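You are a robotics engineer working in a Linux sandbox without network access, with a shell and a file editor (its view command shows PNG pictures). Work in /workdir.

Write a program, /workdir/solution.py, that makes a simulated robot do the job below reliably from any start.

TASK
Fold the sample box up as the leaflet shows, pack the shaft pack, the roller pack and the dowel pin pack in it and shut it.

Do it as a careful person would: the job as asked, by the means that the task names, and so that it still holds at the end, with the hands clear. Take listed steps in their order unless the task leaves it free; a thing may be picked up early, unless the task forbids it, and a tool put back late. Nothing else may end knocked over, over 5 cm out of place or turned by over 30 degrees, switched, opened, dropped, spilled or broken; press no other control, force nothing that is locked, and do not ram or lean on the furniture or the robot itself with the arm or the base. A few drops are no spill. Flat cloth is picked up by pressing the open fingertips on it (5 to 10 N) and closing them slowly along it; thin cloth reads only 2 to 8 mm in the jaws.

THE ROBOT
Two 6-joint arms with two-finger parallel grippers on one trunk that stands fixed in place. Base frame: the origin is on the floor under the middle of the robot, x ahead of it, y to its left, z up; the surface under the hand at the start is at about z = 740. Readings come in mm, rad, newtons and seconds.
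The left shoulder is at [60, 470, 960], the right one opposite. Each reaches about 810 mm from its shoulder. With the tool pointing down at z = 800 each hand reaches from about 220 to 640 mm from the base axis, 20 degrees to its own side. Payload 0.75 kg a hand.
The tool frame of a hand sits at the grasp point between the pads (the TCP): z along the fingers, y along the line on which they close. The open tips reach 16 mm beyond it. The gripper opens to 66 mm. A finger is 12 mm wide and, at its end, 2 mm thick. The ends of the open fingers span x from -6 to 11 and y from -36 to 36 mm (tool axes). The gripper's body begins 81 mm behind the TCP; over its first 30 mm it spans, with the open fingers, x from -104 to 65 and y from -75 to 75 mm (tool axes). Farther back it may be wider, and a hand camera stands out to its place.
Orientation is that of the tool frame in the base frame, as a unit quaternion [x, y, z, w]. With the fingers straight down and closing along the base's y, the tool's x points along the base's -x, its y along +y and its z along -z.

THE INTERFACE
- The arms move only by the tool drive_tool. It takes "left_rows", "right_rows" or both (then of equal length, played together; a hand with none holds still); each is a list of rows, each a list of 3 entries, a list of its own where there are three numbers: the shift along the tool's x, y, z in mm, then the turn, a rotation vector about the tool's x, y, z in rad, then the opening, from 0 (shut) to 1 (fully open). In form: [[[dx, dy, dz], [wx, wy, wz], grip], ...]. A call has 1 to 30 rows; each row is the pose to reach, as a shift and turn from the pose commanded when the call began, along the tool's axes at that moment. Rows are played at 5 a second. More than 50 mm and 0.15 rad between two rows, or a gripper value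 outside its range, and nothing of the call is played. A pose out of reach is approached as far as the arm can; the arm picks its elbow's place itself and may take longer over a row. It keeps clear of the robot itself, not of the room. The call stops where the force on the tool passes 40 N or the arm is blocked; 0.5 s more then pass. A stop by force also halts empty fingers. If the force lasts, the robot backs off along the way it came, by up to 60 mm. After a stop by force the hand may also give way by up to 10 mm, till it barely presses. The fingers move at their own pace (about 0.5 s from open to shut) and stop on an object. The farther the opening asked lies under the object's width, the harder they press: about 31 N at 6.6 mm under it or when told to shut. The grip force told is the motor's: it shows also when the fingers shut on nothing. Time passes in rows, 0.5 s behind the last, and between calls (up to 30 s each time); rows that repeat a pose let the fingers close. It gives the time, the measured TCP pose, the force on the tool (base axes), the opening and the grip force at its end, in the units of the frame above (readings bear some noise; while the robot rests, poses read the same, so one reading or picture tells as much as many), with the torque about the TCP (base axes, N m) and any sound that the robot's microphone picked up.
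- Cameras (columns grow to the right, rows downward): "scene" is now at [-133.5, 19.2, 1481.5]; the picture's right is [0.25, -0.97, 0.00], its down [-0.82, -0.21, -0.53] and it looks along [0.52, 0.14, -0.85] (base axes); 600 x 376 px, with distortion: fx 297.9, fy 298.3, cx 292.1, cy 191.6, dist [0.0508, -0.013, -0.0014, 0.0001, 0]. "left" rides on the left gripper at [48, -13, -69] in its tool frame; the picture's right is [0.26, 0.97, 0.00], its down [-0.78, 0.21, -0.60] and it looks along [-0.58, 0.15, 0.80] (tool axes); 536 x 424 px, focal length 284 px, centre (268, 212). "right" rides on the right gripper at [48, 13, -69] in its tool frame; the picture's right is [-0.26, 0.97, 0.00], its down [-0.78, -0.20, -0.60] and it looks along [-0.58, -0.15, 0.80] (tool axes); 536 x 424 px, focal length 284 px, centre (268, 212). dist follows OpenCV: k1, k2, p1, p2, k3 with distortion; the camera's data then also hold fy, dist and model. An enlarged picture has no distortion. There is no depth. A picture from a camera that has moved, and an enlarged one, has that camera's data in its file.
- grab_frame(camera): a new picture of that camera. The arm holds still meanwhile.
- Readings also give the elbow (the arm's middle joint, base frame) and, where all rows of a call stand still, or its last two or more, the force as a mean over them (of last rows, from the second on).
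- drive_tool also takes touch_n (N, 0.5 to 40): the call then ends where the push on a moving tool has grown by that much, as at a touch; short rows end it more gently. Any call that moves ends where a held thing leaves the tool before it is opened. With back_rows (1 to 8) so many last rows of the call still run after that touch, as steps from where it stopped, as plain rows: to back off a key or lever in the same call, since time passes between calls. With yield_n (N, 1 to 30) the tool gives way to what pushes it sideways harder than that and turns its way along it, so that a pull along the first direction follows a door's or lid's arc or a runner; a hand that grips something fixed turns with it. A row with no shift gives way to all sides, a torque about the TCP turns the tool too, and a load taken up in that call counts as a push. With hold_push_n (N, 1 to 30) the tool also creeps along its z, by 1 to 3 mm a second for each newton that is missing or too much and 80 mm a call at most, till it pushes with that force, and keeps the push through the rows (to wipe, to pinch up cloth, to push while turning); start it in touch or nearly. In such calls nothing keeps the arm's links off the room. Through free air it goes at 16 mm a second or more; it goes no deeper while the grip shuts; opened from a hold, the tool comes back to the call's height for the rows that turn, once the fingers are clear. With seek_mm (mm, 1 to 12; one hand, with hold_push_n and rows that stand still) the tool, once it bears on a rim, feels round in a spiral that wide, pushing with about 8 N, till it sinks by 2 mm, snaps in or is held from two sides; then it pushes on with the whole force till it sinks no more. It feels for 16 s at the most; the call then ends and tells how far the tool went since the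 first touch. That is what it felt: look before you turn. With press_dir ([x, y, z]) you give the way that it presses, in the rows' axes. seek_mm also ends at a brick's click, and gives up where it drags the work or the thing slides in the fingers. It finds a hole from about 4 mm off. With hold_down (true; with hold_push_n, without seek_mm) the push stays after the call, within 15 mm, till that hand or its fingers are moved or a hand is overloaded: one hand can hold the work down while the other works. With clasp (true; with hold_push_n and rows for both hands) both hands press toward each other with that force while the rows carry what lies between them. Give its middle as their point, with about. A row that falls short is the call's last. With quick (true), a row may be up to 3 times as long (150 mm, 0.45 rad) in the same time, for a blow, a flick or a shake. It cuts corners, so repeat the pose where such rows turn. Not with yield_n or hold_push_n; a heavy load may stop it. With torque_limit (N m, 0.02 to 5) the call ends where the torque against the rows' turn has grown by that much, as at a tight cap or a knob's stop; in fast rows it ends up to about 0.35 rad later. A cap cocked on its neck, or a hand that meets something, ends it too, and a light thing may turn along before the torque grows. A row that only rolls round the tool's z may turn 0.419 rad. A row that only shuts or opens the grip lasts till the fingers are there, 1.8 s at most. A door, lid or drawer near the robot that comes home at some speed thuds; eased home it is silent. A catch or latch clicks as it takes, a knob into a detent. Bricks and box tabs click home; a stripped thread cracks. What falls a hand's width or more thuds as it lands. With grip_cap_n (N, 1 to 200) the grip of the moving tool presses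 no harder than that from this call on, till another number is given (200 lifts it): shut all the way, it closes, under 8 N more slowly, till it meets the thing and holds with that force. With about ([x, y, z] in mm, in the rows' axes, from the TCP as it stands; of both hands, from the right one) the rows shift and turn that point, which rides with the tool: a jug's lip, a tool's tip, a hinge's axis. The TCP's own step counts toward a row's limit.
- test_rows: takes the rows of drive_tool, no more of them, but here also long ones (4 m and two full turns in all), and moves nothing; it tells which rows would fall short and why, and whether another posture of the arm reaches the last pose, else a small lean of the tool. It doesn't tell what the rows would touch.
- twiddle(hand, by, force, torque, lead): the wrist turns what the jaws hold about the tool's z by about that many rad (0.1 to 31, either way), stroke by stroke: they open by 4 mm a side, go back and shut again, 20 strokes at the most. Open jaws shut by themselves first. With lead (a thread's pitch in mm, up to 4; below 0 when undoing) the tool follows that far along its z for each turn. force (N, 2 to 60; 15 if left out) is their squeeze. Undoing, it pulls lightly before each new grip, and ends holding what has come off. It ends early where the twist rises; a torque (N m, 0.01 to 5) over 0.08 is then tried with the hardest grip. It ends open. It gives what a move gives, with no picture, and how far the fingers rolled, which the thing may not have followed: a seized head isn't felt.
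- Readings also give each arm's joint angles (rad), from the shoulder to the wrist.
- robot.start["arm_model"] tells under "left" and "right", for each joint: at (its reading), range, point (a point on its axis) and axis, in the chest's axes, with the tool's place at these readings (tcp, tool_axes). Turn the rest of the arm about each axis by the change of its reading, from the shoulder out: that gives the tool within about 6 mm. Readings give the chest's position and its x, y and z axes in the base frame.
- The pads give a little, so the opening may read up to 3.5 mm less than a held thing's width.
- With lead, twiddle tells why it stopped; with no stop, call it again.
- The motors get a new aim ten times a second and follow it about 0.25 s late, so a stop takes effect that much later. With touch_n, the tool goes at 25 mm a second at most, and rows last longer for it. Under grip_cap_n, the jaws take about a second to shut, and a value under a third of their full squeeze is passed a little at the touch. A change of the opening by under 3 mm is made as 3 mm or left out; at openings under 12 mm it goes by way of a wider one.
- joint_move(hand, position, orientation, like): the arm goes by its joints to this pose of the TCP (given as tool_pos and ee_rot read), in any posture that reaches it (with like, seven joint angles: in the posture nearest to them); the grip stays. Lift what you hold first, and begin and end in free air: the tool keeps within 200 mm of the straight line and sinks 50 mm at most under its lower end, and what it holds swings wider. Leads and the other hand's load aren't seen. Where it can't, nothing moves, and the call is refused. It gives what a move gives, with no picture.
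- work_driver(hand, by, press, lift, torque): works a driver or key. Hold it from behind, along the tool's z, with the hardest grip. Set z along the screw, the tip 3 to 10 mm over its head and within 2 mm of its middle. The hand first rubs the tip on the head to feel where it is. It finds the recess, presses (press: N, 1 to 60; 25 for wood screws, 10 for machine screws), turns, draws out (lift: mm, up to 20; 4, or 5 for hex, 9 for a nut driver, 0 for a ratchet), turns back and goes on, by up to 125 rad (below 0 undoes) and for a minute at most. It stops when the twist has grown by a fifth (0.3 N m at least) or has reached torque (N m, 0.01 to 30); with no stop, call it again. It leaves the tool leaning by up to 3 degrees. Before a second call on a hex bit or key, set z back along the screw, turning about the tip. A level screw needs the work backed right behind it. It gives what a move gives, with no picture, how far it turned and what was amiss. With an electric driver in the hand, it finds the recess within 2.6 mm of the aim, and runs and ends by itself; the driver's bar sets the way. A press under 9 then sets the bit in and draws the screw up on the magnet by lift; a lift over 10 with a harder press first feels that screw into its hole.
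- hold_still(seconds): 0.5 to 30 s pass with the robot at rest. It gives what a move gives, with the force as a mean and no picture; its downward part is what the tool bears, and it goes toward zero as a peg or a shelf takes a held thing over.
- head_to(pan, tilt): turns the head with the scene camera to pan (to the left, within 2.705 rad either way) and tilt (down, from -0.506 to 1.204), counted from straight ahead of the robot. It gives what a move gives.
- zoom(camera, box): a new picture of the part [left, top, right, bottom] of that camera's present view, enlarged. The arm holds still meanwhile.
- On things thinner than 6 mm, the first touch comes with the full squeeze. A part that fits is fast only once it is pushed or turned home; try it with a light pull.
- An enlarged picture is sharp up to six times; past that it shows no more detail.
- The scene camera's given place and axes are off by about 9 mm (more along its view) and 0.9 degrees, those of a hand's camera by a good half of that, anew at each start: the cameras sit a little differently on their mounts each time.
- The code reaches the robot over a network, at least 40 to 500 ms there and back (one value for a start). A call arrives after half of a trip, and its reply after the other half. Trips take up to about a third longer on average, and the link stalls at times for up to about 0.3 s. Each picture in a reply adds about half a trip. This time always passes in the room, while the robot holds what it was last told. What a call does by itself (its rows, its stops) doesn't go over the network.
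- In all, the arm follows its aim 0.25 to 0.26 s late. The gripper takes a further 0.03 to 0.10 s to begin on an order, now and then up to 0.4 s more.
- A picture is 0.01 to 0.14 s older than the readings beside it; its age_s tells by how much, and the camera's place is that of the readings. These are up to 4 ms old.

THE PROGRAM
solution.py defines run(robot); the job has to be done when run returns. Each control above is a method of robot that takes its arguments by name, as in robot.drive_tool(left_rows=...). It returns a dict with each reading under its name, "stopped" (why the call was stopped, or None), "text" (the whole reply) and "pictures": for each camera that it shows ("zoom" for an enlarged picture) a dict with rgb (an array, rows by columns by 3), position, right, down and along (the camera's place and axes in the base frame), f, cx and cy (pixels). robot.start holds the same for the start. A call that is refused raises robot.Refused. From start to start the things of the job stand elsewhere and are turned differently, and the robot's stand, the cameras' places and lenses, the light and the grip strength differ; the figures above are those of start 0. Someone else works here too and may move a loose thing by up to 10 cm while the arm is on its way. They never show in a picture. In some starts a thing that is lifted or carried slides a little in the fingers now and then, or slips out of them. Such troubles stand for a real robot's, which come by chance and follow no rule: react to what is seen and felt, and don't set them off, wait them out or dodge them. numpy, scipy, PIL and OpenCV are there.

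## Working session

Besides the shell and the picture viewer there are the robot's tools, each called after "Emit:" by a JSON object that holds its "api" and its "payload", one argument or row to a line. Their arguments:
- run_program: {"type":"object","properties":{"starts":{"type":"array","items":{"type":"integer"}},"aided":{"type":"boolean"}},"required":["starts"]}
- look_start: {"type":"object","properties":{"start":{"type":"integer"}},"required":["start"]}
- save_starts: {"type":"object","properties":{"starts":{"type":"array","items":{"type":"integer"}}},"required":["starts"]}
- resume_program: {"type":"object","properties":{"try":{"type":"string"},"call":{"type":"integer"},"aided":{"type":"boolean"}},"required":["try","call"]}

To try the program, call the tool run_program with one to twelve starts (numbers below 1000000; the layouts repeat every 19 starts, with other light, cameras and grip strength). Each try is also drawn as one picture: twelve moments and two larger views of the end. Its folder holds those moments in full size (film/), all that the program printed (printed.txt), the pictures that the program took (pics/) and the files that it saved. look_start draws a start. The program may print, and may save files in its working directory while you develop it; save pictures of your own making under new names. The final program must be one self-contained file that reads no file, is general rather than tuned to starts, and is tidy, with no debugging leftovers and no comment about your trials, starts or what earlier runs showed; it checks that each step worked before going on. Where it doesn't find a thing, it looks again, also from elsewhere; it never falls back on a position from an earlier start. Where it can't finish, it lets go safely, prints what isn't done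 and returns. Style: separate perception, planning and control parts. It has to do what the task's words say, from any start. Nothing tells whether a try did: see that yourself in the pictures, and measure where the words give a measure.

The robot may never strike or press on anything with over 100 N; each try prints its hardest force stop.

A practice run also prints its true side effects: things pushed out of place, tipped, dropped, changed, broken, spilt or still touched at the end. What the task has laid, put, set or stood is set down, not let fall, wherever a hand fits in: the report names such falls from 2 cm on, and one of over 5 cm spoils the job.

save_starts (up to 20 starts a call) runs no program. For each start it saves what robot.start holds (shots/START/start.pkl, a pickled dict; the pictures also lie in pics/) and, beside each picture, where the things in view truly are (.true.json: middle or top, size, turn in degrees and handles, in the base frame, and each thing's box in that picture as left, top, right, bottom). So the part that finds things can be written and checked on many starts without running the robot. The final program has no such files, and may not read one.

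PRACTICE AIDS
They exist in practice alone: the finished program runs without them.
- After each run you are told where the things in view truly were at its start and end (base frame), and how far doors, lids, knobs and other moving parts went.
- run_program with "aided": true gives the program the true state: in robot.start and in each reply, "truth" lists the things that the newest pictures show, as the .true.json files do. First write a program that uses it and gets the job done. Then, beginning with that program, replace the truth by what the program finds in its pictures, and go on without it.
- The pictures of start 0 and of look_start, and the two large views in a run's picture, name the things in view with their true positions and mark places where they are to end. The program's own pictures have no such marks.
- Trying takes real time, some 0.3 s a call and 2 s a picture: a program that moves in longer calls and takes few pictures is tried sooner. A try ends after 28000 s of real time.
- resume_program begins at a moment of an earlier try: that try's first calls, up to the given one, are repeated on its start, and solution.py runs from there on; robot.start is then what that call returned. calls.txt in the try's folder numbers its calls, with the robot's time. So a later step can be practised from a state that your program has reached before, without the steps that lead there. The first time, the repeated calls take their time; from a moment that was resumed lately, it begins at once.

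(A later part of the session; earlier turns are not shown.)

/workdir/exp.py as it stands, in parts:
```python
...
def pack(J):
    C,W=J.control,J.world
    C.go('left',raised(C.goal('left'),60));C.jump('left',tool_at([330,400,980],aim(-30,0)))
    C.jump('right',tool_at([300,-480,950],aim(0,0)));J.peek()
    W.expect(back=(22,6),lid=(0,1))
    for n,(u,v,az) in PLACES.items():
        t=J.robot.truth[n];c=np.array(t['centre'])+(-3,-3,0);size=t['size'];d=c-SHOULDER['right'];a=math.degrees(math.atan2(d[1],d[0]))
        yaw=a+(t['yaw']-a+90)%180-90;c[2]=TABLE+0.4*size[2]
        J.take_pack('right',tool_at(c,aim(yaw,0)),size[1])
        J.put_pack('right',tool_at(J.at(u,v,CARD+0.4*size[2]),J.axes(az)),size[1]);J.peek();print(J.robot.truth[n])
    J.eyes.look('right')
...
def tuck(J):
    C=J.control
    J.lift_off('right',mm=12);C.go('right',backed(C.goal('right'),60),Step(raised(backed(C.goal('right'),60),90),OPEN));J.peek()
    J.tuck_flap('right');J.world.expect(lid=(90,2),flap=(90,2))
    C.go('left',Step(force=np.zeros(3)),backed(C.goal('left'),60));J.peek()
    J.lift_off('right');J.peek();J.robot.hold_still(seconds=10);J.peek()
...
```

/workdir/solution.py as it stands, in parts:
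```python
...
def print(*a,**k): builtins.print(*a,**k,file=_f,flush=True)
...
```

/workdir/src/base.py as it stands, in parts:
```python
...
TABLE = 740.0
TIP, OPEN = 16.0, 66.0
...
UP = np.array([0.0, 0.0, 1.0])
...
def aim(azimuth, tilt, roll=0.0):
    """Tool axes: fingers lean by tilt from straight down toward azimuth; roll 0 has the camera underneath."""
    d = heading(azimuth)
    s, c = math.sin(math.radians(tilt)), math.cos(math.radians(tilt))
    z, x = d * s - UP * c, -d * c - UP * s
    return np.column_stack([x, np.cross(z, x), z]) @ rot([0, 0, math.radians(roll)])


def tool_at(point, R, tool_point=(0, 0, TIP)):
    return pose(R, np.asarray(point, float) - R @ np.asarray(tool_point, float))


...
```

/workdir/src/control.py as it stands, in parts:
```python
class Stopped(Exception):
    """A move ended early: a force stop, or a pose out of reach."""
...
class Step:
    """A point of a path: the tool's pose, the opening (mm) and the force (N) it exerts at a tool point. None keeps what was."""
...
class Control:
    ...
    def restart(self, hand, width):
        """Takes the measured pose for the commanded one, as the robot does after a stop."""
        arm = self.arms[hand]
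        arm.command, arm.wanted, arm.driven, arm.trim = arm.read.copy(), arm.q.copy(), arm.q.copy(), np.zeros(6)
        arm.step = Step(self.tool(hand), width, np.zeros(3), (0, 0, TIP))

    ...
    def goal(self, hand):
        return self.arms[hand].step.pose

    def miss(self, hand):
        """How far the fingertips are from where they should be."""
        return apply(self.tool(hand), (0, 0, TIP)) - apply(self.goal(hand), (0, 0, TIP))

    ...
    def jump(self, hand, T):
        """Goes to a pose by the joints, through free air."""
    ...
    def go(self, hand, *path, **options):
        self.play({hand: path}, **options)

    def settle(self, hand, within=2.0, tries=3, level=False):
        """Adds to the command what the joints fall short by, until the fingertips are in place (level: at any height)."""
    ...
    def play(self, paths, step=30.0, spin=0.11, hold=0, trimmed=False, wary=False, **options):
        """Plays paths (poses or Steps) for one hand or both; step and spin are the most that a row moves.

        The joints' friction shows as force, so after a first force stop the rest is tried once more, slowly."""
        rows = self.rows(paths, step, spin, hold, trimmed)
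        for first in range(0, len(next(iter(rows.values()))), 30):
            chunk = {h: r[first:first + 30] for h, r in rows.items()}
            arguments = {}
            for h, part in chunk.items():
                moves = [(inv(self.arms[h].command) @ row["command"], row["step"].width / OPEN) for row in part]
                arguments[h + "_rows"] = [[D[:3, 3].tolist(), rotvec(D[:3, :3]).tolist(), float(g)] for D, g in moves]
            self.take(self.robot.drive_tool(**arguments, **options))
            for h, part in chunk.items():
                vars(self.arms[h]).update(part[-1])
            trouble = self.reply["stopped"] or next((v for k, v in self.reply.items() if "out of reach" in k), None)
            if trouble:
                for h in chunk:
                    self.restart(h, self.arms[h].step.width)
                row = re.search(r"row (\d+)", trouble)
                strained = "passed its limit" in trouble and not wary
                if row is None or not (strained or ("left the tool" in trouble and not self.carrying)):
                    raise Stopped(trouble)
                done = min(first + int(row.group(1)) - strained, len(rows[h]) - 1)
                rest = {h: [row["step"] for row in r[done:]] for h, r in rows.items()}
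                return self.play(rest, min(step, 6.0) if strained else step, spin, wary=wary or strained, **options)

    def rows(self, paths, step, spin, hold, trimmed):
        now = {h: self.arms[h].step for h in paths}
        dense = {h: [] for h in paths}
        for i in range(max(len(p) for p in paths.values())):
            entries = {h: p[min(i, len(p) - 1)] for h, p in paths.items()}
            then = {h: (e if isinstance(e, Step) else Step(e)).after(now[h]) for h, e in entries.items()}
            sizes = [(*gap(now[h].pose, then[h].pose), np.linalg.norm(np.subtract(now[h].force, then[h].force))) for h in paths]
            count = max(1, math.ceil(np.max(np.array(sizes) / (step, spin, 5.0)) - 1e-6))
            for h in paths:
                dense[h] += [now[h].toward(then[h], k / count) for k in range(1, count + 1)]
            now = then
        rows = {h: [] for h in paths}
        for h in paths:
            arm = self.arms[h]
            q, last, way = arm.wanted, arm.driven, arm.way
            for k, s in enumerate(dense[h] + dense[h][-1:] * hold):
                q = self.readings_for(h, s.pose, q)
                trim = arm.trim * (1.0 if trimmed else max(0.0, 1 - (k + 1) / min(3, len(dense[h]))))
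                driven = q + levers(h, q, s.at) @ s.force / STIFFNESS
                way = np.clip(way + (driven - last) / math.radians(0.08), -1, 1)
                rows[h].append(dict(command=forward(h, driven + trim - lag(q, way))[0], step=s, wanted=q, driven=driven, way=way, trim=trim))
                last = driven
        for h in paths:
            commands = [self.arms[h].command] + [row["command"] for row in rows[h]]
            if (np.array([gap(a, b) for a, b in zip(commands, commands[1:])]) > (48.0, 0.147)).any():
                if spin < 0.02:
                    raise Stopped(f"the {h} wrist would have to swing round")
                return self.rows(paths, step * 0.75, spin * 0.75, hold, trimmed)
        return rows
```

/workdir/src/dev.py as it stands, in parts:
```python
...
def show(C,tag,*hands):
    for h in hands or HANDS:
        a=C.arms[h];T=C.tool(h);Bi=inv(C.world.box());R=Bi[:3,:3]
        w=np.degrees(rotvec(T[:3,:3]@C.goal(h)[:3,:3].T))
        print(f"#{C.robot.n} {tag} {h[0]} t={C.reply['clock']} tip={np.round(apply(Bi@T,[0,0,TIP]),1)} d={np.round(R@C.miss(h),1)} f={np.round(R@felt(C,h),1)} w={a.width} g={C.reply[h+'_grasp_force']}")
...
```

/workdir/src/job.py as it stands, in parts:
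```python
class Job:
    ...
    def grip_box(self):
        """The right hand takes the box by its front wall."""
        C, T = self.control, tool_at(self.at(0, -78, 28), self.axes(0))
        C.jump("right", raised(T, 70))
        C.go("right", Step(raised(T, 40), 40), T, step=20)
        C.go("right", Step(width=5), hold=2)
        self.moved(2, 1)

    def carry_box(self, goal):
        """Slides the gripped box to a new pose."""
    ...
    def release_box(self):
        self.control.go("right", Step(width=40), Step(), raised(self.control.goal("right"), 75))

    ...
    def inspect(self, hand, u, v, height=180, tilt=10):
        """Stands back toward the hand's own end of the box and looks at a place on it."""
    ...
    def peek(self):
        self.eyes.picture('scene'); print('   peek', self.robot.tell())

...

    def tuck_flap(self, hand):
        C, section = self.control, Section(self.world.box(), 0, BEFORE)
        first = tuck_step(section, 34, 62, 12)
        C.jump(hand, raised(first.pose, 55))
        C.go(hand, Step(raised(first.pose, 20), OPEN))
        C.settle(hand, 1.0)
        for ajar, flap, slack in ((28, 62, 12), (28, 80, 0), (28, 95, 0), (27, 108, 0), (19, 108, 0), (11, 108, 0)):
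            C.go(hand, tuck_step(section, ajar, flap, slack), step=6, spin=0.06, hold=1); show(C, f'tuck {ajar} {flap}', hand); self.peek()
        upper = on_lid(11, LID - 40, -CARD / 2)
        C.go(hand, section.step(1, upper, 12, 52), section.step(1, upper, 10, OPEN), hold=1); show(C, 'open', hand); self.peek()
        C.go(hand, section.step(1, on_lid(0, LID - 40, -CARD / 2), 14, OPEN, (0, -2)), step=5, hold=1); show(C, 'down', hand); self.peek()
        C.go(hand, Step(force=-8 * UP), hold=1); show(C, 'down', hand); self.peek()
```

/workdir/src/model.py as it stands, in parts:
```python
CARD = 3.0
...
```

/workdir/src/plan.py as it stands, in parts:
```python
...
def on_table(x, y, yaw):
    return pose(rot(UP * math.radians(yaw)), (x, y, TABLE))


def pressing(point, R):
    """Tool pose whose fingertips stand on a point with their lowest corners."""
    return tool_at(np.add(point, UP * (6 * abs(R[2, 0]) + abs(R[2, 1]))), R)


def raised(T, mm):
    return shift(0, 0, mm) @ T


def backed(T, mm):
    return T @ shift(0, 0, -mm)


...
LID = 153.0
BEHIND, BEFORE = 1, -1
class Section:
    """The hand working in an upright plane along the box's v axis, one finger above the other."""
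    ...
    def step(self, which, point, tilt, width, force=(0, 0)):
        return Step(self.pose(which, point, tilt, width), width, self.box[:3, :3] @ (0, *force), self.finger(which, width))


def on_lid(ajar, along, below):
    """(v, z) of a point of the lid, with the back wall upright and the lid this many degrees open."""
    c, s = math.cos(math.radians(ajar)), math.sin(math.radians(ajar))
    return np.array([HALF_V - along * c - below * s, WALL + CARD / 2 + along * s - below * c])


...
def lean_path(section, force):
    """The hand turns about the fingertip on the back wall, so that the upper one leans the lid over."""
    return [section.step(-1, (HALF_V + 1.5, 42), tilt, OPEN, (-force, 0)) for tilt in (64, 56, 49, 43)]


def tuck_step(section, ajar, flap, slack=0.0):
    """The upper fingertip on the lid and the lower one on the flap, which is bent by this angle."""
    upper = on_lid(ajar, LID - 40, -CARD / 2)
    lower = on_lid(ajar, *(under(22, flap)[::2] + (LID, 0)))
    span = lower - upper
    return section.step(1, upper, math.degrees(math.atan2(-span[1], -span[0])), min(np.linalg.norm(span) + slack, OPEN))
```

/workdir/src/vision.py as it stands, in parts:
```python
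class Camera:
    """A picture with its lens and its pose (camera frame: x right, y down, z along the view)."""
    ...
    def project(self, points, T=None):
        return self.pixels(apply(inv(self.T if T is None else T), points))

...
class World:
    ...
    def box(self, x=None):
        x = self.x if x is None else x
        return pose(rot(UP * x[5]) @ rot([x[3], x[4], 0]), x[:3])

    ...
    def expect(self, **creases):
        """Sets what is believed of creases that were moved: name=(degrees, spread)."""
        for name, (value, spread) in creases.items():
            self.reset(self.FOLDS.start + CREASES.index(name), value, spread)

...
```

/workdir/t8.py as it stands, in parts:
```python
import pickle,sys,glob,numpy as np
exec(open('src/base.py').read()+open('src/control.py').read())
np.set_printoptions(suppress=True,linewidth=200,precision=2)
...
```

```bash
cd /workdir && ./lg 42 t
```

```text
   peek [404.0, -42.0, 741.0] 0.0 0 flap=61 wingL=97 lid=-1 wingR=97 top=79 back=23 
#369 gripped r t=554.2 tip=[ 169.3 -177.6    3.8] d=[-2.9 -1.7 -5.8] f=[-4.6 -2.4  8.4] w=23.8 g=20.8
#370 lifted r t=557.5 tip=[ 168.5 -177.5  100.6] d=[-3.7 -1.7 -9. ] f=[1.3 0.6 4.4] w=23.8 g=20.9
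[  2.69   1.16 -10.21]
   EXTRA 379 [('right hand out of reach, approached as far as the arm can', 'row 1 (row 1: joint 2 at its end (1 is at the shoulder); short by 4.0 mm and 0.0 rad)')]
Traceback (most recent call last):
  File "solution.py", line 1260, in run_stages
    f(J); checkpoint(J,f.__name__)
    ~^^^
  File "solution.py", line 1365, in pack
    J.put_pack('right',tool_at(J.at(u,v,CARD+0.4*size[2]),J.axes(az)),size[1]);J.peek();print(J.robot.truth[n])
    ~~~~~~~~~~^^^^^^^^^^^^^^^^^^^^^^^^^^^^^^^^^^^^^^^^^^^^^^^^^^^^^^^^^^^^^^^^
  File "solution.py", line 1150, in put_pack
    C.settle(hand, 1.0, level=True)
    ~~~~~~~~^^^^^^^^^^^^^^^^^^^^^^^
  File "solution.py", line 600, in settle
    self.go(hand, Step(), hold=1, trimmed=True)
    ~~~~~~~^^^^^^^^^^^^^^^^^^^^^^^^^^^^^^^^^^^^
  File "solution.py", line 585, in go
    self.play({hand: path}, **options)
    ~~~~~~~~~^^^^^^^^^^^^^^^^^^^^^^^^^
  File "solution.py", line 1222, in g
    fn(self,*a,**k)
    ~~^^^^^^^^^^^^^
  File "solution.py", line 623, in play
    raise Stopped(trouble)
<run_path>.Stopped: row 1 (row 1: joint 2 at its end (1 is at the shoulder); short by 4.0 mm and 0.0 rad)

#379 fail l t=568.5 tip=[-73.9 443.3 239.1] d=[-1.6  0.8 -0.9] f=[ 0.3 -0.3  0.5] w=65.5 g=0.0
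#379 fail r t=568.5 tip=[-3.4 42.4  6.1] d=[0. 0. 0.] f=[-0.5 -0.8 -3.4] w=23.8 g=20.4
```

```bash
cd /workdir && python3 - <<'EOF'
s=open('src/control.py').read()
old=s[s.index('            trouble = self.reply["stopped"]'):s.index('    def rows(self')]
new='''            trouble = self.reply["stopped"] or next((v for k, v in self.reply.items() if "out of reach" in k), None)
            if trouble:
                for h in chunk:
                    self.restart(h, self.arms[h].step.width)
                row, short = re.search(r"row (\\d+)", trouble), re.search(r"short by ([\\d.]+) mm", trouble)
                strained = "passed its limit" in trouble and not wary
                harmless = ("left the tool" in trouble and not self.carrying) or (short and float(short.group(1)) < 8)
                if row is None or not (strained or harmless):
                    raise Stopped(trouble)
                done = first + int(row.group(1)) - strained
                rest = {h: [row["step"] for row in r[done:]] for h, r in rows.items()}
                if rest[h]:
                    return self.play(rest, min(step, 6.0) if strained else step, spin, wary=wary or strained, **options)
                for h, r in rows.items():
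                    self.arms[h].step = r[-1]["step"]
                return

'''
s=s.replace(old,new)
open('src/control.py','w').write(s)
s=open('exp.py').read()
s=s.replace("""    C.jump('right',tool_at([300,-480,950],aim(0,0)));J.peek()
    W.expect(back=(22,6),lid=(0,1))
""","""    W.expect(back=(22,6),lid=(0,1));J.grip_box();J.carry_box(on_table(375,-70,0));J.release_box()
    J.inspect('right',0,0,200)
""")
open('exp.py','w').write(s)
EOF
./mk exp.py 39 flap2
```

```text
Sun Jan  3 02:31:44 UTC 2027
resume runs/039_start10 call 359
```

Emit:
{"api": "resume_program", "payload": {
  "try": "runs/039_start10",
  "call": 359,
  "aided": true
}}

```text
start 10: the program ran to its end; ended at 708 s after 125 calls; force stops 1, the hardest at 49 N; side effects: samples lid is still touched; picture: runs/043_start10/film.png
truly, at the start (base frame, mm): sample box middle [347.0, 102.0, 741.0], turned -10.0 degrees; shaft pack middle [576.0, -216.0, 752.0], turned 97.0 degrees; sample box inside top [348.0, 104.0, 743.0], turned -10.0 degrees; roller pack middle [481.0, -209.0, 754.0], turned 160.0 degrees; dowel pin pack middle [258.0, -245.0, 750.0], turned -124.0 degrees; sample box back wall middle [366.0, 209.0, 741.0], turned to -0.0 degrees (shut 90.0, open 0.0); sample box left side middle [226.0, 124.0, 741.0], turned to 0.0 degrees (shut 90.0, open 0.0); sample box front wall middle [328.0, -4.0, 741.0], turned to -0.0 degrees (shut 90.0, open 0.0); sample box right side middle [469.0, 81.0, 741.0], turned to 0.0 degrees (shut 90.0, open 0.0); sample box left back ear middle [245.0, 229.0, 741.0], turned to 0.0 degrees (shut 90.0, open 0.0); sample box wall top middle [323.0, -34.0, 741.0], turned to -0.0 degrees (shut 90.0, open 0.0); sample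 box left front ear middle [207.0, 18.0, 741.0], turned to -0.0 degrees (shut 90.0, open 0.0); sample box right back ear middle [487.0, 187.0, 741.0], turned to 0.0 degrees (shut 90.0, open 0.0); sample box inner wall middle [318.0, -63.0, 741.0], turned to -0.0 degrees (shut 90.0, open 0.0); sample box right front ear middle [450.0, -25.0, 741.0], turned to -0.0 degrees (shut 90.0, open 0.0); sample box lid middle [384.0, 310.0, 741.0], turned to 0.0 degrees (shut 90.0, open 0.0)
truly, at the end (base frame, mm): sample box middle [380.0, -71.0, 741.0], turned 0.0 degrees; shaft pack middle [383.0, -25.0, 755.0], turned 0.0 degrees; sample box inside top [380.0, -69.0, 743.0], turned 0.0 degrees; roller pack middle [344.0, -86.0, 757.0], turned -90.0 degrees; dowel pin pack middle [411.0, -83.0, 753.0], turned -89.0 degrees; sample box lid flap middle [380.0, -123.0, 879.0], turned to 62.4 degrees (shut 90.0, open 0.0); sample box lid middle [380.0, -43.0, 841.0], turned to 59.8 degrees (shut 90.0, open 0.0); sample box back wall middle [381.0, 14.0, 768.0], turned to 82.4 degrees (shut 90.0, open 0.0); sample box wall top middle [380.0, -150.0, 795.0], turned to 76.7 degrees (shut 90.0, open 0.0); sample box right back ear middle [448.0, 7.0, 769.0], turned to 89.0 degrees (shut 90.0, open 0.0); sample box left back ear middle [313.0, 8.0, 769.0], turned to 89.0 degrees (shut 90.0, open 0.0); sample box inner wall middle [380.0, -146.0, 770.0], turned to 102.3 degrees (shut 90.0, open 0.0); sample box front wall middle [380.0, -153.0, 768.0], turned to 89.6 degrees (shut 90.0, open 0.0); sample box right lid wing middle [470.0, -58.0, 827.0], turned to 95.9 degrees (shut 90.0, open 0.0); sample box left lid wing middle [291.0, -58.0, 827.0], turned to 96.2 degrees (shut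 90.0, open 0.0); sample box right front ear middle [448.0, -150.0, 769.0], turned to 89.6 degrees (shut 90.0, open 0.0)
truly, parts that move: sample box back wall turns from 90 (shut) to 0 (open) degrees: -0 at the start, -0 to 90.5 on the way, 82.4 at the end; sample box left side turns from 90 (shut) to 0 (open) degrees: 0 at the start, 0 to 88.8 on the way, 88.7 at the end; sample box front wall turns from 90 (shut) to 0 (open) degrees: -0 at the start, -0 to 90.5 on the way, 89.6 at the end; sample box right side turns from 90 (shut) to 0 (open) degrees: 0 at the start, 0 to 88.7 on the way, 88.7 at the end; sample box left back ear turns from 90 (shut) to 0 (open) degrees: 0 at the start, 0 to 90.1 on the way, 89 at the end; sample box wall top turns from 90 (shut) to 0 (open) degrees: -0 at the start, -0 to 78.9 on the way, 76.7 at the end; sample box left front ear turns from 90 (shut) to 0 (open) degrees: -0 at the start, -0 to 90.1 on the way, 89.6 at the end; sample box right back ear turns from 90 (shut) to 0 (open) degrees: 0 at the start, 0 to 90.1 on the way, 89 at the end
```

```bash
cd /workdir && ./lg 43 t
```

```text
#365 carried r t=549.2 tip=[ -26.1 -106.1   27.9] d=[-0.  -0.7 -0.1] f=[-0.8 -0.7  1.2] w=8.7 g=14.4
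  #368  right s=0.67 n=85 z=1 [376.3 -71.1] -0.5 top=79 back=22 flap=61 wingR=96 wingL=97 | T [380.0, -69.0, 741.0] 0.0 0 top=77 flap=61 back=23
#374 gripped r t=563.0 tip=[ 196.9 -148.5    6.7] d=[-1.2 -2.4 -2.9] f=[-3.9 -1.7  6.3] w=23.8 g=21.3
#375 lifted r t=566.2 tip=[ 195.4 -149.1  101.4] d=[-2.7 -3.  -8.2] f=[1.3 0.7 4.4] w=23.8 g=21.2
[  2.25   1.41 -10.24]
#385 set r t=578.8 tip=[ 0.3 46.8  9.1] d=[ 0.3  0.8 -2.5] f=[ 1.1  1.8 -2.4] w=23.8 g=21.1
   peek [380.0, -69.0, 741.0] 0.0 0 back=23 top=77 lid=-1
{'name': 'shaft pack', 'centre': [382.0, -23.0, 755.0], 'size': [164.0, 24.0, 24.0], 'yaw': 0.0, 'tilt': 0, 'foot_top_z': [743.0, 767.0]}
#393 gripped r t=589.7 tip=[ 101.4 -140.7    9.4] d=[-1.6 -0.8 -1.9] f=[-2.  -1.3  4.5] w=29.3 g=20.5
#394 lifted r t=593.0 tip=[  98.9 -141.6  105.5] d=[-4.1 -1.6 -5.7] f=[-0.6 -0.4  6.3] w=29.3 g=20.8
[ 0.99  0.58 -9.27]
#404 set r t=605.2 tip=[-36.4 -14.6  12.1] d=[-1.4 -0.6 -1.1] f=[ 2.2  2.7 -3.3] w=29.3 g=20.9
   peek [380.0, -69.0, 741.0] 0.0 0 top=77 back=23 wingL=97
{'name': 'roller pack', 'centre': [343.0, -84.0, 757.0], 'size': [86.0, 30.0, 28.0], 'yaw': -90.0, 'tilt': 0, 'foot_top_z': [743.0, 771.0]}
#410 gripped r t=614.0 tip=[-120.  -178.8    8.2] d=[-0.4 -0.8  0.2] f=[-2.1 -2.4  6.1] w=43.2 g=21.2
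#411 lifted r t=617.4 tip=[-121.5 -180.6  105.8] d=[-1.9 -2.6 -2.2] f=[ 2.4  3.2 -2.8] w=43.2 g=20.6
[-0.52  0.28 -9.1 ]
#421 set r t=629.5 tip=[ 30.9 -13.   11.1] d=[0.9 1.  1.1] f=[ 2.7  3.2 -6.5] w=43.2 g=21.2
   peek [380.0, -69.0, 741.0] 0.0 0 top=77 back=23 wingR=97
{'name': 'dowel pin pack', 'centre': [410.0, -81.0, 753.0], 'size': [70.0, 44.0, 20.0], 'yaw': -90.0, 'tilt': 0, 'foot_top_z': [743.0, 763.0]}
  #424  right s=0.60 n=52 z=22 [376.5 -72.8] -0.6 top=79 back=22 flap=61 wingR=96 wingL=97 | T [380.0, -69.0, 741.0] 0.0 0 top=77 back=23 wingR=97
== checkpoint pack call 424 t=631.9
#430 holding r t=641.0 tip=[ -9.3 -87.3  42.7] d=[ -9.3  -9.3 -18. ] f=[-1.5 -1.2  2.7] w=0.0 g=16.5
   peek [380.0, -69.0, 741.0] 0.0 0 top=77 flap=61 lid=-1 wingL=97 wingR=97
#434 swing l t=648.3 tip=[ -1.1 238.  102.4] d=[-1.1  1.5 -1.8] f=[-0.5  0.2  2.3] w=0.0 g=15.2
   peek [380.0, -69.0, 741.0] 0.0 0 top=77 flap=61 wingL=97 wingR=97 
#436 swing l t=651.5 tip=[  0.8 118.1 158. ] d=[0.8 1.9 0.3] f=[ 0.1 -0.6  1.8] w=0.0 g=15.6
   peek [380.0, -69.0, 741.0] 0.0 0 top=77 lid=6 flap=61 wingR=97 wingL=97 back=74
#438 swing l t=654.0 tip=[ 2.1 90.6 74.2] d=[2.1 3.6 0.1] f=[-1.6  1.5  1.9] w=54.8 g=0.1
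   peek [380.0, -69.0, 741.0] 0.0 0 top=77 back=88 lid=7 wingR=97 wingL=97
#440 swing l t=655.4 tip=[-3.5 69.9 76. ] d=[-3.5 -2.9  2.6] f=[-1.2  0.1 -0.1] w=65.8 g=0.3
   peek [380.0, -72.0, 741.0] 0.0 0 top=77 back=90 lid=21 wingL=97 wingR=97
#442 lean l t=657.0 tip=[-2.3 67.  69.9] d=[-2.3 -1.5 -1.7] f=[-0.6 -1.4  1.8] w=65.5 g=0.1
   peek [380.0, -72.0, 741.0] 0.0 0 top=77 back=90 lid=31 wingL=97 wingR=97
#444 lean l t=658.5 tip=[-2.2 63.4 68.9] d=[-2.2 -1.1 -0.5] f=[-1.2 -0.6  0.7] w=65.5 g=0.1
   peek [380.0, -72.0, 741.0] 0.0 0 top=77 back=90 lid=40 wingL=97 wingR=97
#446 lean l t=660.0 tip=[-2.1 59.5 68.2] d=[-2.1 -1.9  1.3] f=[-0.5 -1.8 -1.1] w=65.5 g=0.1
   peek [380.0, -72.0, 741.0] 0.0 0 top=77 back=90 lid=48 flap=61 wingL=97
#448 lean l t=661.5 tip=[-2.2 57.4 65.5] d=[-2.2 -1.5  1. ] f=[-2.1  0.6  0.1] w=65.5 g=0.1
   peek [380.0, -72.0, 741.0] 0.0 0 top=77 back=90 lid=54 flap=61 wingL=97
#450 eased l t=662.6 tip=[-2.1 57.5 65.4] d=[-2.1 -1.3  0.8] f=[-1.7  2.3  1.1] w=66.1 g=0.3
   peek [380.0, -72.0, 741.0] 0.0 0 top=77 back=90 lid=54 flap=61 wingL=97
== checkpoint swing call 451 t=662.6
   peek [380.0, -72.0, 741.0] 0.0 0 back=90 lid=55 flap=61 wingL=97 wingR=97 top=77 
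#460 tuck 28 62 r t=676.0 tip=[ -1.2 -50.1 115.3] d=[-1.2  0.2  2.6] f=[ 1.7  2.  -3.5] w=65.8 g=0.0
   peek [380.0, -72.0, 741.0] 0.0 0 flap=61 back=90 lid=60 top=77 wingL=97 wingR=97 
#462 tuck 28 80 r t=677.5 tip=[ -1.  -43.8 109.6] d=[-1.  -0.8  0.2] f=[-0.8 -1.   1.6] w=51.3 g=0.6
   peek [380.0, -72.0, 741.0] 0.0 0 flap=71 back=88 lid=65 top=77 wingL=97 wingR=97 
#464 tuck 28 95 r t=679.1 tip=[ -0.6 -42.4 109. ] d=[-0.6 -1.8  1.3] f=[ 1.3  1.9 -1.7] w=46.4 g=0.5
   peek [380.0, -72.0, 741.0] 0.0 0 flap=77 back=86 lid=68 top=77 wingL=97 wingR=97 
#466 tuck 27 108 r t=680.6 tip=[ -0.3 -42.2 104.6] d=[-0.3 -3.1 -0.2] f=[ 1.3  2.  -0.1] w=42.0 g=1.6
   peek [380.0, -72.0, 741.0] 0.0 0 flap=87 back=85 lid=70 top=77 wingL=97 wingR=97 
#468 tuck 19 108 r t=682.6 tip=[ -0.3 -48.2  87.4] d=[-0.3 -3.2 -0.1] f=[0.7 1.3 0.5] w=42.0 g=1.2
   peek [380.0, -72.0, 741.0] 0.0 0 flap=89 back=86 top=77 lid=76 wingL=97
#470 tuck 11 108 r t=685.1 tip=[  2.8 -48.2  81. ] d=[ 2.8  0.1 11.4] f=[  7.    8.9 -14.2] w=42.9 g=5.0
   peek [380.0, -71.0, 741.0] 0.0 0 flap=93 top=77 back=86 lid=77 wingR=96
#472 open r t=686.8 tip=[  2.5 -55.3  80.9] d=[2.5 6.3 9.1] f=[-0.9 -1.6 -7.2] w=66.1 g=0.0
   peek [380.0, -71.0, 741.0] 0.0 0 flap=95 top=77 back=90 lid=73 wingR=96
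   EXTRA 474 ['stopped in row 6 (right hand): the force on the tool passed its limit at 49 N (the readings are from after the stop); the commanded pose is now the measured one']
#475 down r t=691.1 tip=[  4.2 -49.9  76.8] d=[ 4.2 13.6 28.8] f=[ 10.4  11.3 -33.8] w=66.1 g=0.1
   peek [380.0, -71.0, 741.0] 0.0 0 flap=90 top=77 back=86 lid=77 wingR=96
#477 down r t=692.6 tip=[  4.2 -49.8  76.7] d=[ 4.2 13.7 28.7] f=[ 10.2  11.1 -39.4] w=66.1 g=0.1
   peek [380.0, -71.0, 741.0] 0.0 0 flap=90 top=77 back=86 lid=77 wingR=96
   peek [380.0, -71.0, 741.0] 0.0 0 flap=90 top=77 lid=77 back=86 wingR=96 wingL=96 
   peek [380.0, -71.0, 741.0] 0.0 0 flap=62 lid=60 back=82 top=77 wingR=96 wingL=96 
   peek [380.0, -71.0, 741.0] 0.0 0 flap=62 lid=60 back=82 top=77 wingR=96 wingL=96 
== checkpoint tuck call 484 t=696.3
```

```bash
cd /workdir
python3 - <<'EOF'
s=open('src/plan.py').read()
s=s[:s.index('def tuck_step')]+'''TUCK = ((34, -82, 122), (29, -81, 111), (28, -70, 103), (27, -60, 97), (27, -53, 94), (20, -55, 77), (14, -58, 63), (9, -61, 62))


def lid_touch(ajar):
    return on_lid(ajar, LID - 40, -CARD / 2)


def tuck_path(section):
    """The upper fingertip brings the lid down while the lower one keeps the flap bent well inside the front wall."""
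    path = []
    for k, (ajar, *lower) in enumerate(TUCK):
        span = lid_touch(ajar) - lower
        path.append(section.step(-1, lower, math.degrees(math.atan2(span[1], span[0])), min(np.linalg.norm(span), OPEN), (float(k > 2), 0)))
    return path
'''
open('src/plan.py','w').write(s)
s=open('src/job.py').read()
s=s[:s.index('    def tuck_flap')]+'''    def tuck_flap(self, hand):
        C, section = self.control, Section(self.world.box(), 0, BEFORE)
        path = tuck_path(section)
        C.jump(hand, raised(path[0].pose, 55))
        C.go(hand, Step(raised(path[0].pose, 20), OPEN), path[0])
        C.settle(hand, 1.0)
        for s in path[1:]:
            C.go(hand, s, step=6, spin=0.06); show(C, 'tuck'); self.peek()
        C.go(hand, section.step(1, lid_touch(9), 12, 52), section.step(1, lid_touch(9), 10, OPEN), hold=1); show(C, 'open', hand); self.peek()
        C.go(hand, section.step(1, lid_touch(5), 12, OPEN), step=4, hold=1); show(C, 'down', hand); self.peek()
        if C.miss(hand)[2] > 8:
            return False
        C.go(hand, section.step(1, lid_touch(0), 14, OPEN, (0, -2)), step=4, hold=1); show(C, 'down', hand); self.peek()
        C.go(hand, Step(force=-8 * UP), hold=1); show(C, 'down', hand); self.peek()
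'''
open('src/job.py','w').write(s)
s=open('exp.py').read()
s=s.replace("    J.tuck_flap('right');","    C.go('left',lean_path(Section(J.world.box(),0,BEHIND),2)[-1]);J.tuck_flap('right');")
s=s.replace("backed(C.goal('left'),60));J.peek()","backed(C.goal('left'),60),raised(backed(C.goal('left'),60),80));J.peek()")
open('exp.py','w').write(s)
EOF
./mk exp.py 43 swing
```

```text
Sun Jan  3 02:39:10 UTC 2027
resume runs/043_start10 call 451
```

Emit:
{"api": "resume_program", "payload": {
  "try": "runs/043_start10",
  "call": 451,
  "aided": true
}}

```text
start 10: the program ran to its end; ended at 706 s after 35 calls; force stops 0; side effects: none; picture: runs/044_start10/film.png
truly, at the start (base frame, mm): sample box middle [347.0, 102.0, 741.0], turned -10.0 degrees; shaft pack middle [576.0, -216.0, 752.0], turned 97.0 degrees; sample box inside top [348.0, 104.0, 743.0], turned -10.0 degrees; roller pack middle [481.0, -209.0, 754.0], turned 160.0 degrees; dowel pin pack middle [258.0, -245.0, 750.0], turned -124.0 degrees; sample box back wall middle [366.0, 209.0, 741.0], turned to -0.0 degrees (shut 90.0, open 0.0); sample box left side middle [226.0, 124.0, 741.0], turned to 0.0 degrees (shut 90.0, open 0.0); sample box front wall middle [328.0, -4.0, 741.0], turned to -0.0 degrees (shut 90.0, open 0.0); sample box right side middle [469.0, 81.0, 741.0], turned to 0.0 degrees (shut 90.0, open 0.0); sample box left back ear middle [245.0, 229.0, 741.0], turned to 0.0 degrees (shut 90.0, open 0.0); sample box wall top middle [323.0, -34.0, 741.0], turned to -0.0 degrees (shut 90.0, open 0.0); sample box left front ear middle [207.0, 18.0, 741.0], turned to -0.0 degrees (shut 90.0, open 0.0); sample box right back ear middle [487.0, 187.0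, 741.0], turned to 0.0 degrees (shut 90.0, open 0.0); sample box inner wall middle [318.0, -63.0, 741.0], turned to -0.0 degrees (shut 90.0, open 0.0); sample box right front ear middle [450.0, -25.0, 741.0], turned to -0.0 degrees (shut 90.0, open 0.0); sample box lid middle [384.0, 310.0, 741.0], turned to 0.0 degrees (shut 90.0, open 0.0)
truly, at the end (base frame, mm): sample box middle [380.0, -72.0, 741.0], turned 0.0 degrees; shaft pack middle [383.0, -26.0, 755.0], turned 0.0 degrees; sample box inside top [380.0, -70.0, 743.0], turned 0.0 degrees; dowel pin pack middle [410.0, -84.0, 753.0], turned -89.0 degrees; sample box wall top middle [379.0, -150.0, 795.0], turned to 76.8 degrees (shut 90.0, open 0.0); sample box lid flap middle [379.0, -142.0, 770.0], turned to 86.6 degrees (shut 90.0, open 0.0); sample box inner wall middle [379.0, -147.0, 770.0], turned to 102.2 degrees (shut 90.0, open 0.0); sample box front wall middle [379.0, -154.0, 768.0], turned to 89.6 degrees (shut 90.0, open 0.0); sample box lid middle [380.0, -65.0, 793.0], turned to 93.2 degrees (shut 90.0, open 0.0); sample box right front ear middle [447.0, -151.0, 768.0], turned to 89.6 degrees (shut 90.0, open 0.0); sample box left front ear middle [312.0, -150.0, 768.0], turned to 89.6 degrees (shut 90.0, open 0.0); sample box right lid wing middle [469.0, -68.0, 773.0], turned to 97.0 degrees (shut 90.0, open 0.0); sample box left lid wing middle [290.0, -68.0, 773.0], turned to 97.3 degrees (shut 90.0, open 0.0); sample box right side middle [476.0, -72.0, 768.0], turned to 89.5 degrees (shut 90.0, open 0.0); sample box left side middle [283.0, -72.0, 768.0], turned to 89.5 degrees (shut 90.0, open 0.0); sample box back wall middle [380.0, 11.0, 768.0], turned to 87.7 degrees (shut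 90.0, open 0.0)
truly, parts that move: sample box back wall turns from 90 (shut) to 0 (open) degrees: -0 at the start, -0 to 90.5 on the way, 87.7 at the end; sample box left side turns from 90 (shut) to 0 (open) degrees: 0 at the start, 0 to 89.5 on the way, 89.5 at the end; sample box front wall turns from 90 (shut) to 0 (open) degrees: -0 at the start, -0 to 89.7 on the way, 89.6 at the end; sample box right side turns from 90 (shut) to 0 (open) degrees: 0 at the start, 0 to 89.5 on the way, 89.5 at the end; sample box left back ear turns from 90 (shut) to 0 (open) degrees: 0 at the start, 0 to 90.7 on the way, 90.7 at the end; sample box wall top turns from 90 (shut) to 0 (open) degrees: -0 at the start, -0 to 78.9 on the way, 76.8 at the end; sample box left front ear turns from 90 (shut) to 0 (open) degrees: -0 at the start, -0 to 89.6 on the way, 89.6 at the end; sample box right back ear turns from 90 (shut) to 0 (open) degrees: 0 at the start, 0 to 90.7 on the way, 89.5 at the end
```

```bash
cd /workdir && ./lg 44 t
```

```text
   peek [380.0, -72.0, 741.0] 0.0 0 back=90 lid=55 flap=61 wingL=97 wingR=97 top=77 
#459 tuck l t=674.0 tip=[-5.5 55.9 64.9] d=[-5.5 -3.   0.4] f=[-0.3  0.2  1.4] w=65.8 g=0.0
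#459 tuck r t=674.0 tip=[ -0.2 -48.9 112.1] d=[-0.2 -0.1  1.3] f=[ 1.3  1.5 -2.8] w=66.1 g=0.2
   peek [380.0, -72.0, 741.0] 0.0 0 flap=64 back=90 lid=60 top=77 wingL=97 wingR=97 
#461 tuck l t=675.4 tip=[-5.5 55.9 64.9] d=[-5.5 -3.   0.4] f=[-0.3  0.   1.6] w=65.8 g=0.3
#461 tuck r t=675.4 tip=[  0.5 -45.4 107.1] d=[ 0.5 -1.6  1.2] f=[ 2.9  3.6 -5.9] w=53.4 g=0.3
   peek [380.0, -72.0, 741.0] 0.0 0 flap=81 back=90 lid=62 top=77 wingL=97 wingR=97 
#463 tuck l t=676.9 tip=[-5.3 56.3 64.8] d=[-5.3 -2.6  0.3] f=[-0.1 -0.4  1.4] w=66.1 g=0.4
#463 tuck r t=676.9 tip=[  0.3 -41.8 102.8] d=[ 0.3 -2.5  0.8] f=[ 0.8  2.1 -0.5] w=42.9 g=1.5
   peek [380.0, -72.0, 741.0] 0.0 0 flap=103 back=89 lid=66 top=77 wingL=97 wingR=97 
#465 tuck l t=678.6 tip=[-5.2 56.8 64.7] d=[-5.2 -2.1  0.2] f=[ 0.7 -1.6  0.8] w=66.1 g=0.5
#465 tuck r t=678.6 tip=[  0.6 -39.3 100.2] d=[ 0.6 -3.6 -0.4] f=[ 1.8  3.8 -1.6] w=37.7 g=1.3
   peek [380.0, -72.0, 741.0] 0.0 0 flap=118 back=88 lid=67 top=77 wingL=97 wingR=97 
#467 tuck l t=680.1 tip=[-5.2 56.9 64.7] d=[-5.2 -2.   0.2] f=[ 0.8 -1.7  0.7] w=66.1 g=0.3
#467 tuck r t=680.1 tip=[  1.2 -42.9  85.5] d=[ 1.2 -3.3 -0.2] f=[0.4 2.  2.1] w=35.1 g=0.8
   peek [380.0, -72.0, 741.0] 0.0 0 flap=120 back=88 top=77 lid=73 wingR=97 wingL=97 
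#469 tuck l t=681.7 tip=[-5.1 57.  64.7] d=[-5.1 -1.9  0.2] f=[ 0.8 -1.7  0.7] w=66.1 g=0.6
#469 tuck r t=681.7 tip=[  1.1 -45.2  73.9] d=[ 1.1 -2.3  0.7] f=[ 2.2  3.9 -0.8] w=35.1 g=1.2
   peek [380.0, -72.0, 741.0] 0.0 0 flap=119 top=77 back=88 lid=78 wingR=97 wingL=97 
#471 tuck l t=683.6 tip=[-5.3 56.9 64.6] d=[-5.3 -2.   0.1] f=[ 0.7 -1.6  0.8] w=66.1 g=0.6
#471 tuck r t=683.6 tip=[  1.3 -48.3  68.5] d=[ 1.3 -2.9  0.7] f=[ 1.4  3.5 -3.2] w=33.9 g=3.3
   peek [380.0, -72.0, 741.0] 0.0 0 flap=118 top=77 back=88 lid=82 wingR=97 wingL=97 
#473 open r t=685.5 tip=[ -1.4 -60.2  71.2] d=[-1.4  2.2  3.2] f=[ 0.2 -0.2 -2.8] w=66.1 g=0.1
   peek [380.0, -72.0, 741.0] 0.0 0 flap=96 top=77 back=89 lid=80 wingL=97 wingR=97 
#475 down r t=687.3 tip=[ -1.1 -62.   61. ] d=[-1.1  1.2  2.1] f=[ 0.8  0.6 -1.6] w=66.1 g=0.6
   peek [380.0, -72.0, 741.0] 0.0 0 top=77 flap=94 back=89 lid=84 wingL=97 wingR=97 
#477 down r t=689.1 tip=[ -1.9 -64.4  45.9] d=[-1.9 -0.9 -2.1] f=[-1.9 -2.5  2.4] w=66.1 g=0.2
   peek [380.0, -72.0, 741.0] 0.0 0 top=77 flap=89 back=90 lid=91 wingL=97 wingR=97 
#479 down r t=690.6 tip=[ -3.7 -66.7  42.6] d=[-3.7 -3.1 -5.4] f=[-1.3 -1.4 -3.4] w=66.1 g=0.2
   peek [380.0, -72.0, 741.0] 0.0 0 top=77 flap=88 back=90 lid=92 wingL=97 wingR=97 
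   peek [380.0, -72.0, 741.0] 0.0 0 top=77 flap=88 lid=92 wingL=97 wingR=97 back=90 
   peek [380.0, -72.0, 741.0] 0.0 0 top=77 flap=87 lid=93 wingR=97 wingL=97 back=88 
   peek [380.0, -72.0, 741.0] 0.0 0 top=77 flap=87 lid=93 wingR=97 wingL=97 back=88 
== checkpoint tuck call 486 t=695.0
```

```bash
cd /workdir; mkdir -p bak && cp -r src exp.py bak/ && python3 -c "
import cv2
b=cv2.imread('runs/044_start10/film.png');cv2.imwrite('m.png',b[600:])"
```

```text
(no output)
```

View /workdir/m.png

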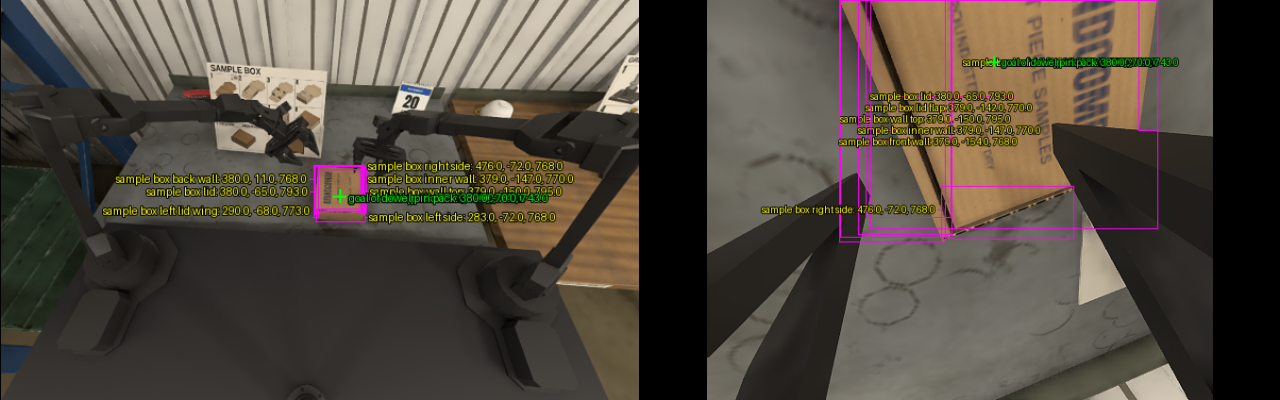

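```bash
cd /workdir && for d in runs/040_* runs/043* runs/039*; do echo $d $(stat -c '%y' $d/solution.py | cut -c12-19) $(stat -c '%y' $d/film.png | cut -c12-19) $(tail -1 $d/calls.txt); done; ls -la --time-style=full-iso runs/040_start0 | head -12; python3 - <<'EOF'
import json
for s in range(19):
    d=json.load(open(f'/workdir/shots/{s}/pics/000_scene.true.json'))['things']
    t={x['name']:x for x in d}
    print(s,*[ (n[:3],[int(c) for c in t[n]['centre'][:2]],int(t[n]['yaw'])) for n in ('sample box','shaft pack','roller pack','dowel pin pack') if n in t], [n for n in t if 'sample box' not in n and 'pack' not in n])
EOF
```

```text
runs/040_start0 01:46:36 00:00:00 21 19.8 s grab_frame
runs/040_start16 01:46:40 00:00:00 21 17.8 s grab_frame
runs/040_start18 01:47:00 00:00:00 21 22.7 s grab_frame
runs/040_start3 01:46:59 00:00:00 19 18.9 s grab_frame
runs/040_start5 01:46:37 00:00:00 21 23.9 s grab_frame
runs/040_start8 01:46:40 00:00:00 21 21.2 s grab_frame
runs/043_start10 02:31:55 00:00:00 484 707.4 s grab_frame
runs/039_start10 01:38:29 00:00:00 359 539.5 s grab_frame
total 8432
drwxr-xr-x  4 agent agent    4096 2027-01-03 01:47:01.019331904 +0000 .
drwxr-xr-x 52 agent agent    4096 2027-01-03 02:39:23.587482139 +0000 ..
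-rw-r--r--  1 agent agent     402 1970-01-01 00:00:00.000000000 +0000 calls.txt
-rw-r--r--  1 agent agent 7526796 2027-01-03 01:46:55.823331656 +0000 data.pkl
drwxr-xr-x  2 agent agent    4096 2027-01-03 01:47:01.015331904 +0000 film
-rw-r--r--  1 agent agent 1027756 1970-01-01 00:00:00.000000000 +0000 film.png
-rw-r--r--  1 agent agent       0 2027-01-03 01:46:36.947330753 +0000 log.txt
drwxr-xr-x  2 agent agent    4096 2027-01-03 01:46:55.802211055 +0000 pics
-rw-r--r--  1 agent agent       0 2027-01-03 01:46:36.595842205 +0000 printed.txt
-rw-r--r--  1 agent agent   56917 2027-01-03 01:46:36.322066127 +0000 solution.py
0 ('sam', [497, 177], 21) ('sha', [328, -164], -20) ('rol', [263, -23], -133) ('dow', [365, -27], 38) []
1 ('sam', [453, 269], 35) ('sha', [418, 27], -8) ('rol', [251, -64], -20) ('dow', [434, -85], -27) []
2 ('sam', [326, 174], 10) ('sha', [363, -95], -4) ('rol', [493, -212], 82) ('dow', [573, -51], -159) []
3 ('sam', [385, 99], -24) ('sha', [461, -165], -92) ('rol', [276, -150], -6) ('dow', [228, -235], -16) []
4 ('sam', [418, 340], 24) ('sha', [355, -15], 52) ('rol', [518, 66], 57) ('dow', [575, -43], 76) ['new wheel']
5 ('sam', [344, 237], 10) ('sha', [411, -79], -54) ('rol', [259, -85], -133) ('dow', [251, -273], -162) ['leaflet']
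6 ('sam', [392, 124], 31) ('sha', [444, -102], 18) ('rol', [311, -271], 124) ('dow', [408, -222], 106) []
7 ('sam', [375, 147], 2) ('sha', [523, -166], -11) ('rol', [375, -222], -45) ('dow', [537, -327], 166) []
8 ('sam', [452, 286], 2) ('sha', [360, 72], 2) ('rol', [487, -61], -93) ('dow', [596, -116], -76) []
9 ('sam', [449, 279], 33) ('sha', [280, -40], 128) ('rol', [406, -105], 97) ('dow', [515, -56], -139) []
10 ('sam', [347, 102], -10) ('sha', [576, -216], 97) ('rol', [481, -209], 160) ('dow', [258, -245], -124) []
11 ('sam', [406, 254], 14) ('sha', [493, -35], 7) ('rol', [362, -108], 89) ('dow', [549, -201], 108) []
12 ('sam', [347, 155], -19) ('sha', [289, -106], 24) ('rol', [338, -238], 174) ('dow', [514, -202], 32) []
13 ('sam', [348, 208], -8) ('sha', [524, -1], 161) ('rol', [302, -178], -113) ('dow', [271, -68], -140) []
14 ('sam', [381, 134], 1) ('sha', [302, -165], -91) ('rol', [577, -126], -45) ('dow', [434, -125], -151) []
15 ('sam', [407, 132], 33) ('sha', [382, -106], -26) ('rol', [418, -284], 133) ('dow', [551, -136], -80) []
16 ('sam', [407, 305], -22) ('sha', [502, -29], 148) ('rol', [329, -159], 69) ('dow', [286, -16], -122) []
17 ('sam', [293, 161], -2) ('sha', [357, -91], -2) ('rol', [471, -175], -77) ('dow', [371, -287], 67) []
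18 ('sam', [320, 309], 11) ('sha', [296, 48], 21) ('rol', [370, -101], -104) ('dow', [457, 37], 105) []
```

```bash
cd /workdir; cat > t9.py <<'EOF'
from geo import *
import pickle
def top(cam,z=TABLE,x0=150,x1=900,y0=-600,y1=700,s=3):
    X,Y=np.meshgrid(np.arange(x1,x0,-s),np.arange(y1,y0,-s),indexing='ij')
    px=cam.project(np.stack([X,Y,0*X+z],-1)).astype(np.float32)
    return cv2.remap(cam.rgb,px[...,0],px[...,1],cv2.INTER_LINEAR)
ims=[]
for s in (0,3,5,8,16,18):
    D=pickle.load(open(f'runs/040_start{s}/data.pkl','rb'));cam=Camera(D[0]['pic']);ims.append(top(cam))
    print(s,cam.T[:3,3],cam.rgb.shape,[d['pic']['rgb'].shape[:2] for d in D[1:4]])
cv2.imwrite('m.png',np.vstack([np.hstack(ims[:3]),np.hstack(ims[3:])])[:,:,::-1])
EOF
python3 t9.py
```

```text
0 [-130.5   -0.1 1482. ] (376, 600, 3) [(377, 600), (377, 600), (377, 600)]
3 [-130.4   -0.1 1482. ] (376, 600, 3) [(377, 600), (377, 600), (377, 600)]
5 [-130.3    0.  1482.1] (376, 600, 3) [(377, 600), (377, 600), (377, 600)]
8 [-130.6   -0.  1482. ] (376, 600, 3) [(377, 600), (377, 600), (377, 600)]
16 [-130.5    0.1 1482.1] (376, 600, 3) [(377, 600), (377, 600), (377, 600)]
18 [-130.5   -0.  1482. ] (376, 600, 3) [(377, 600), (377, 600), (377, 600)]
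```

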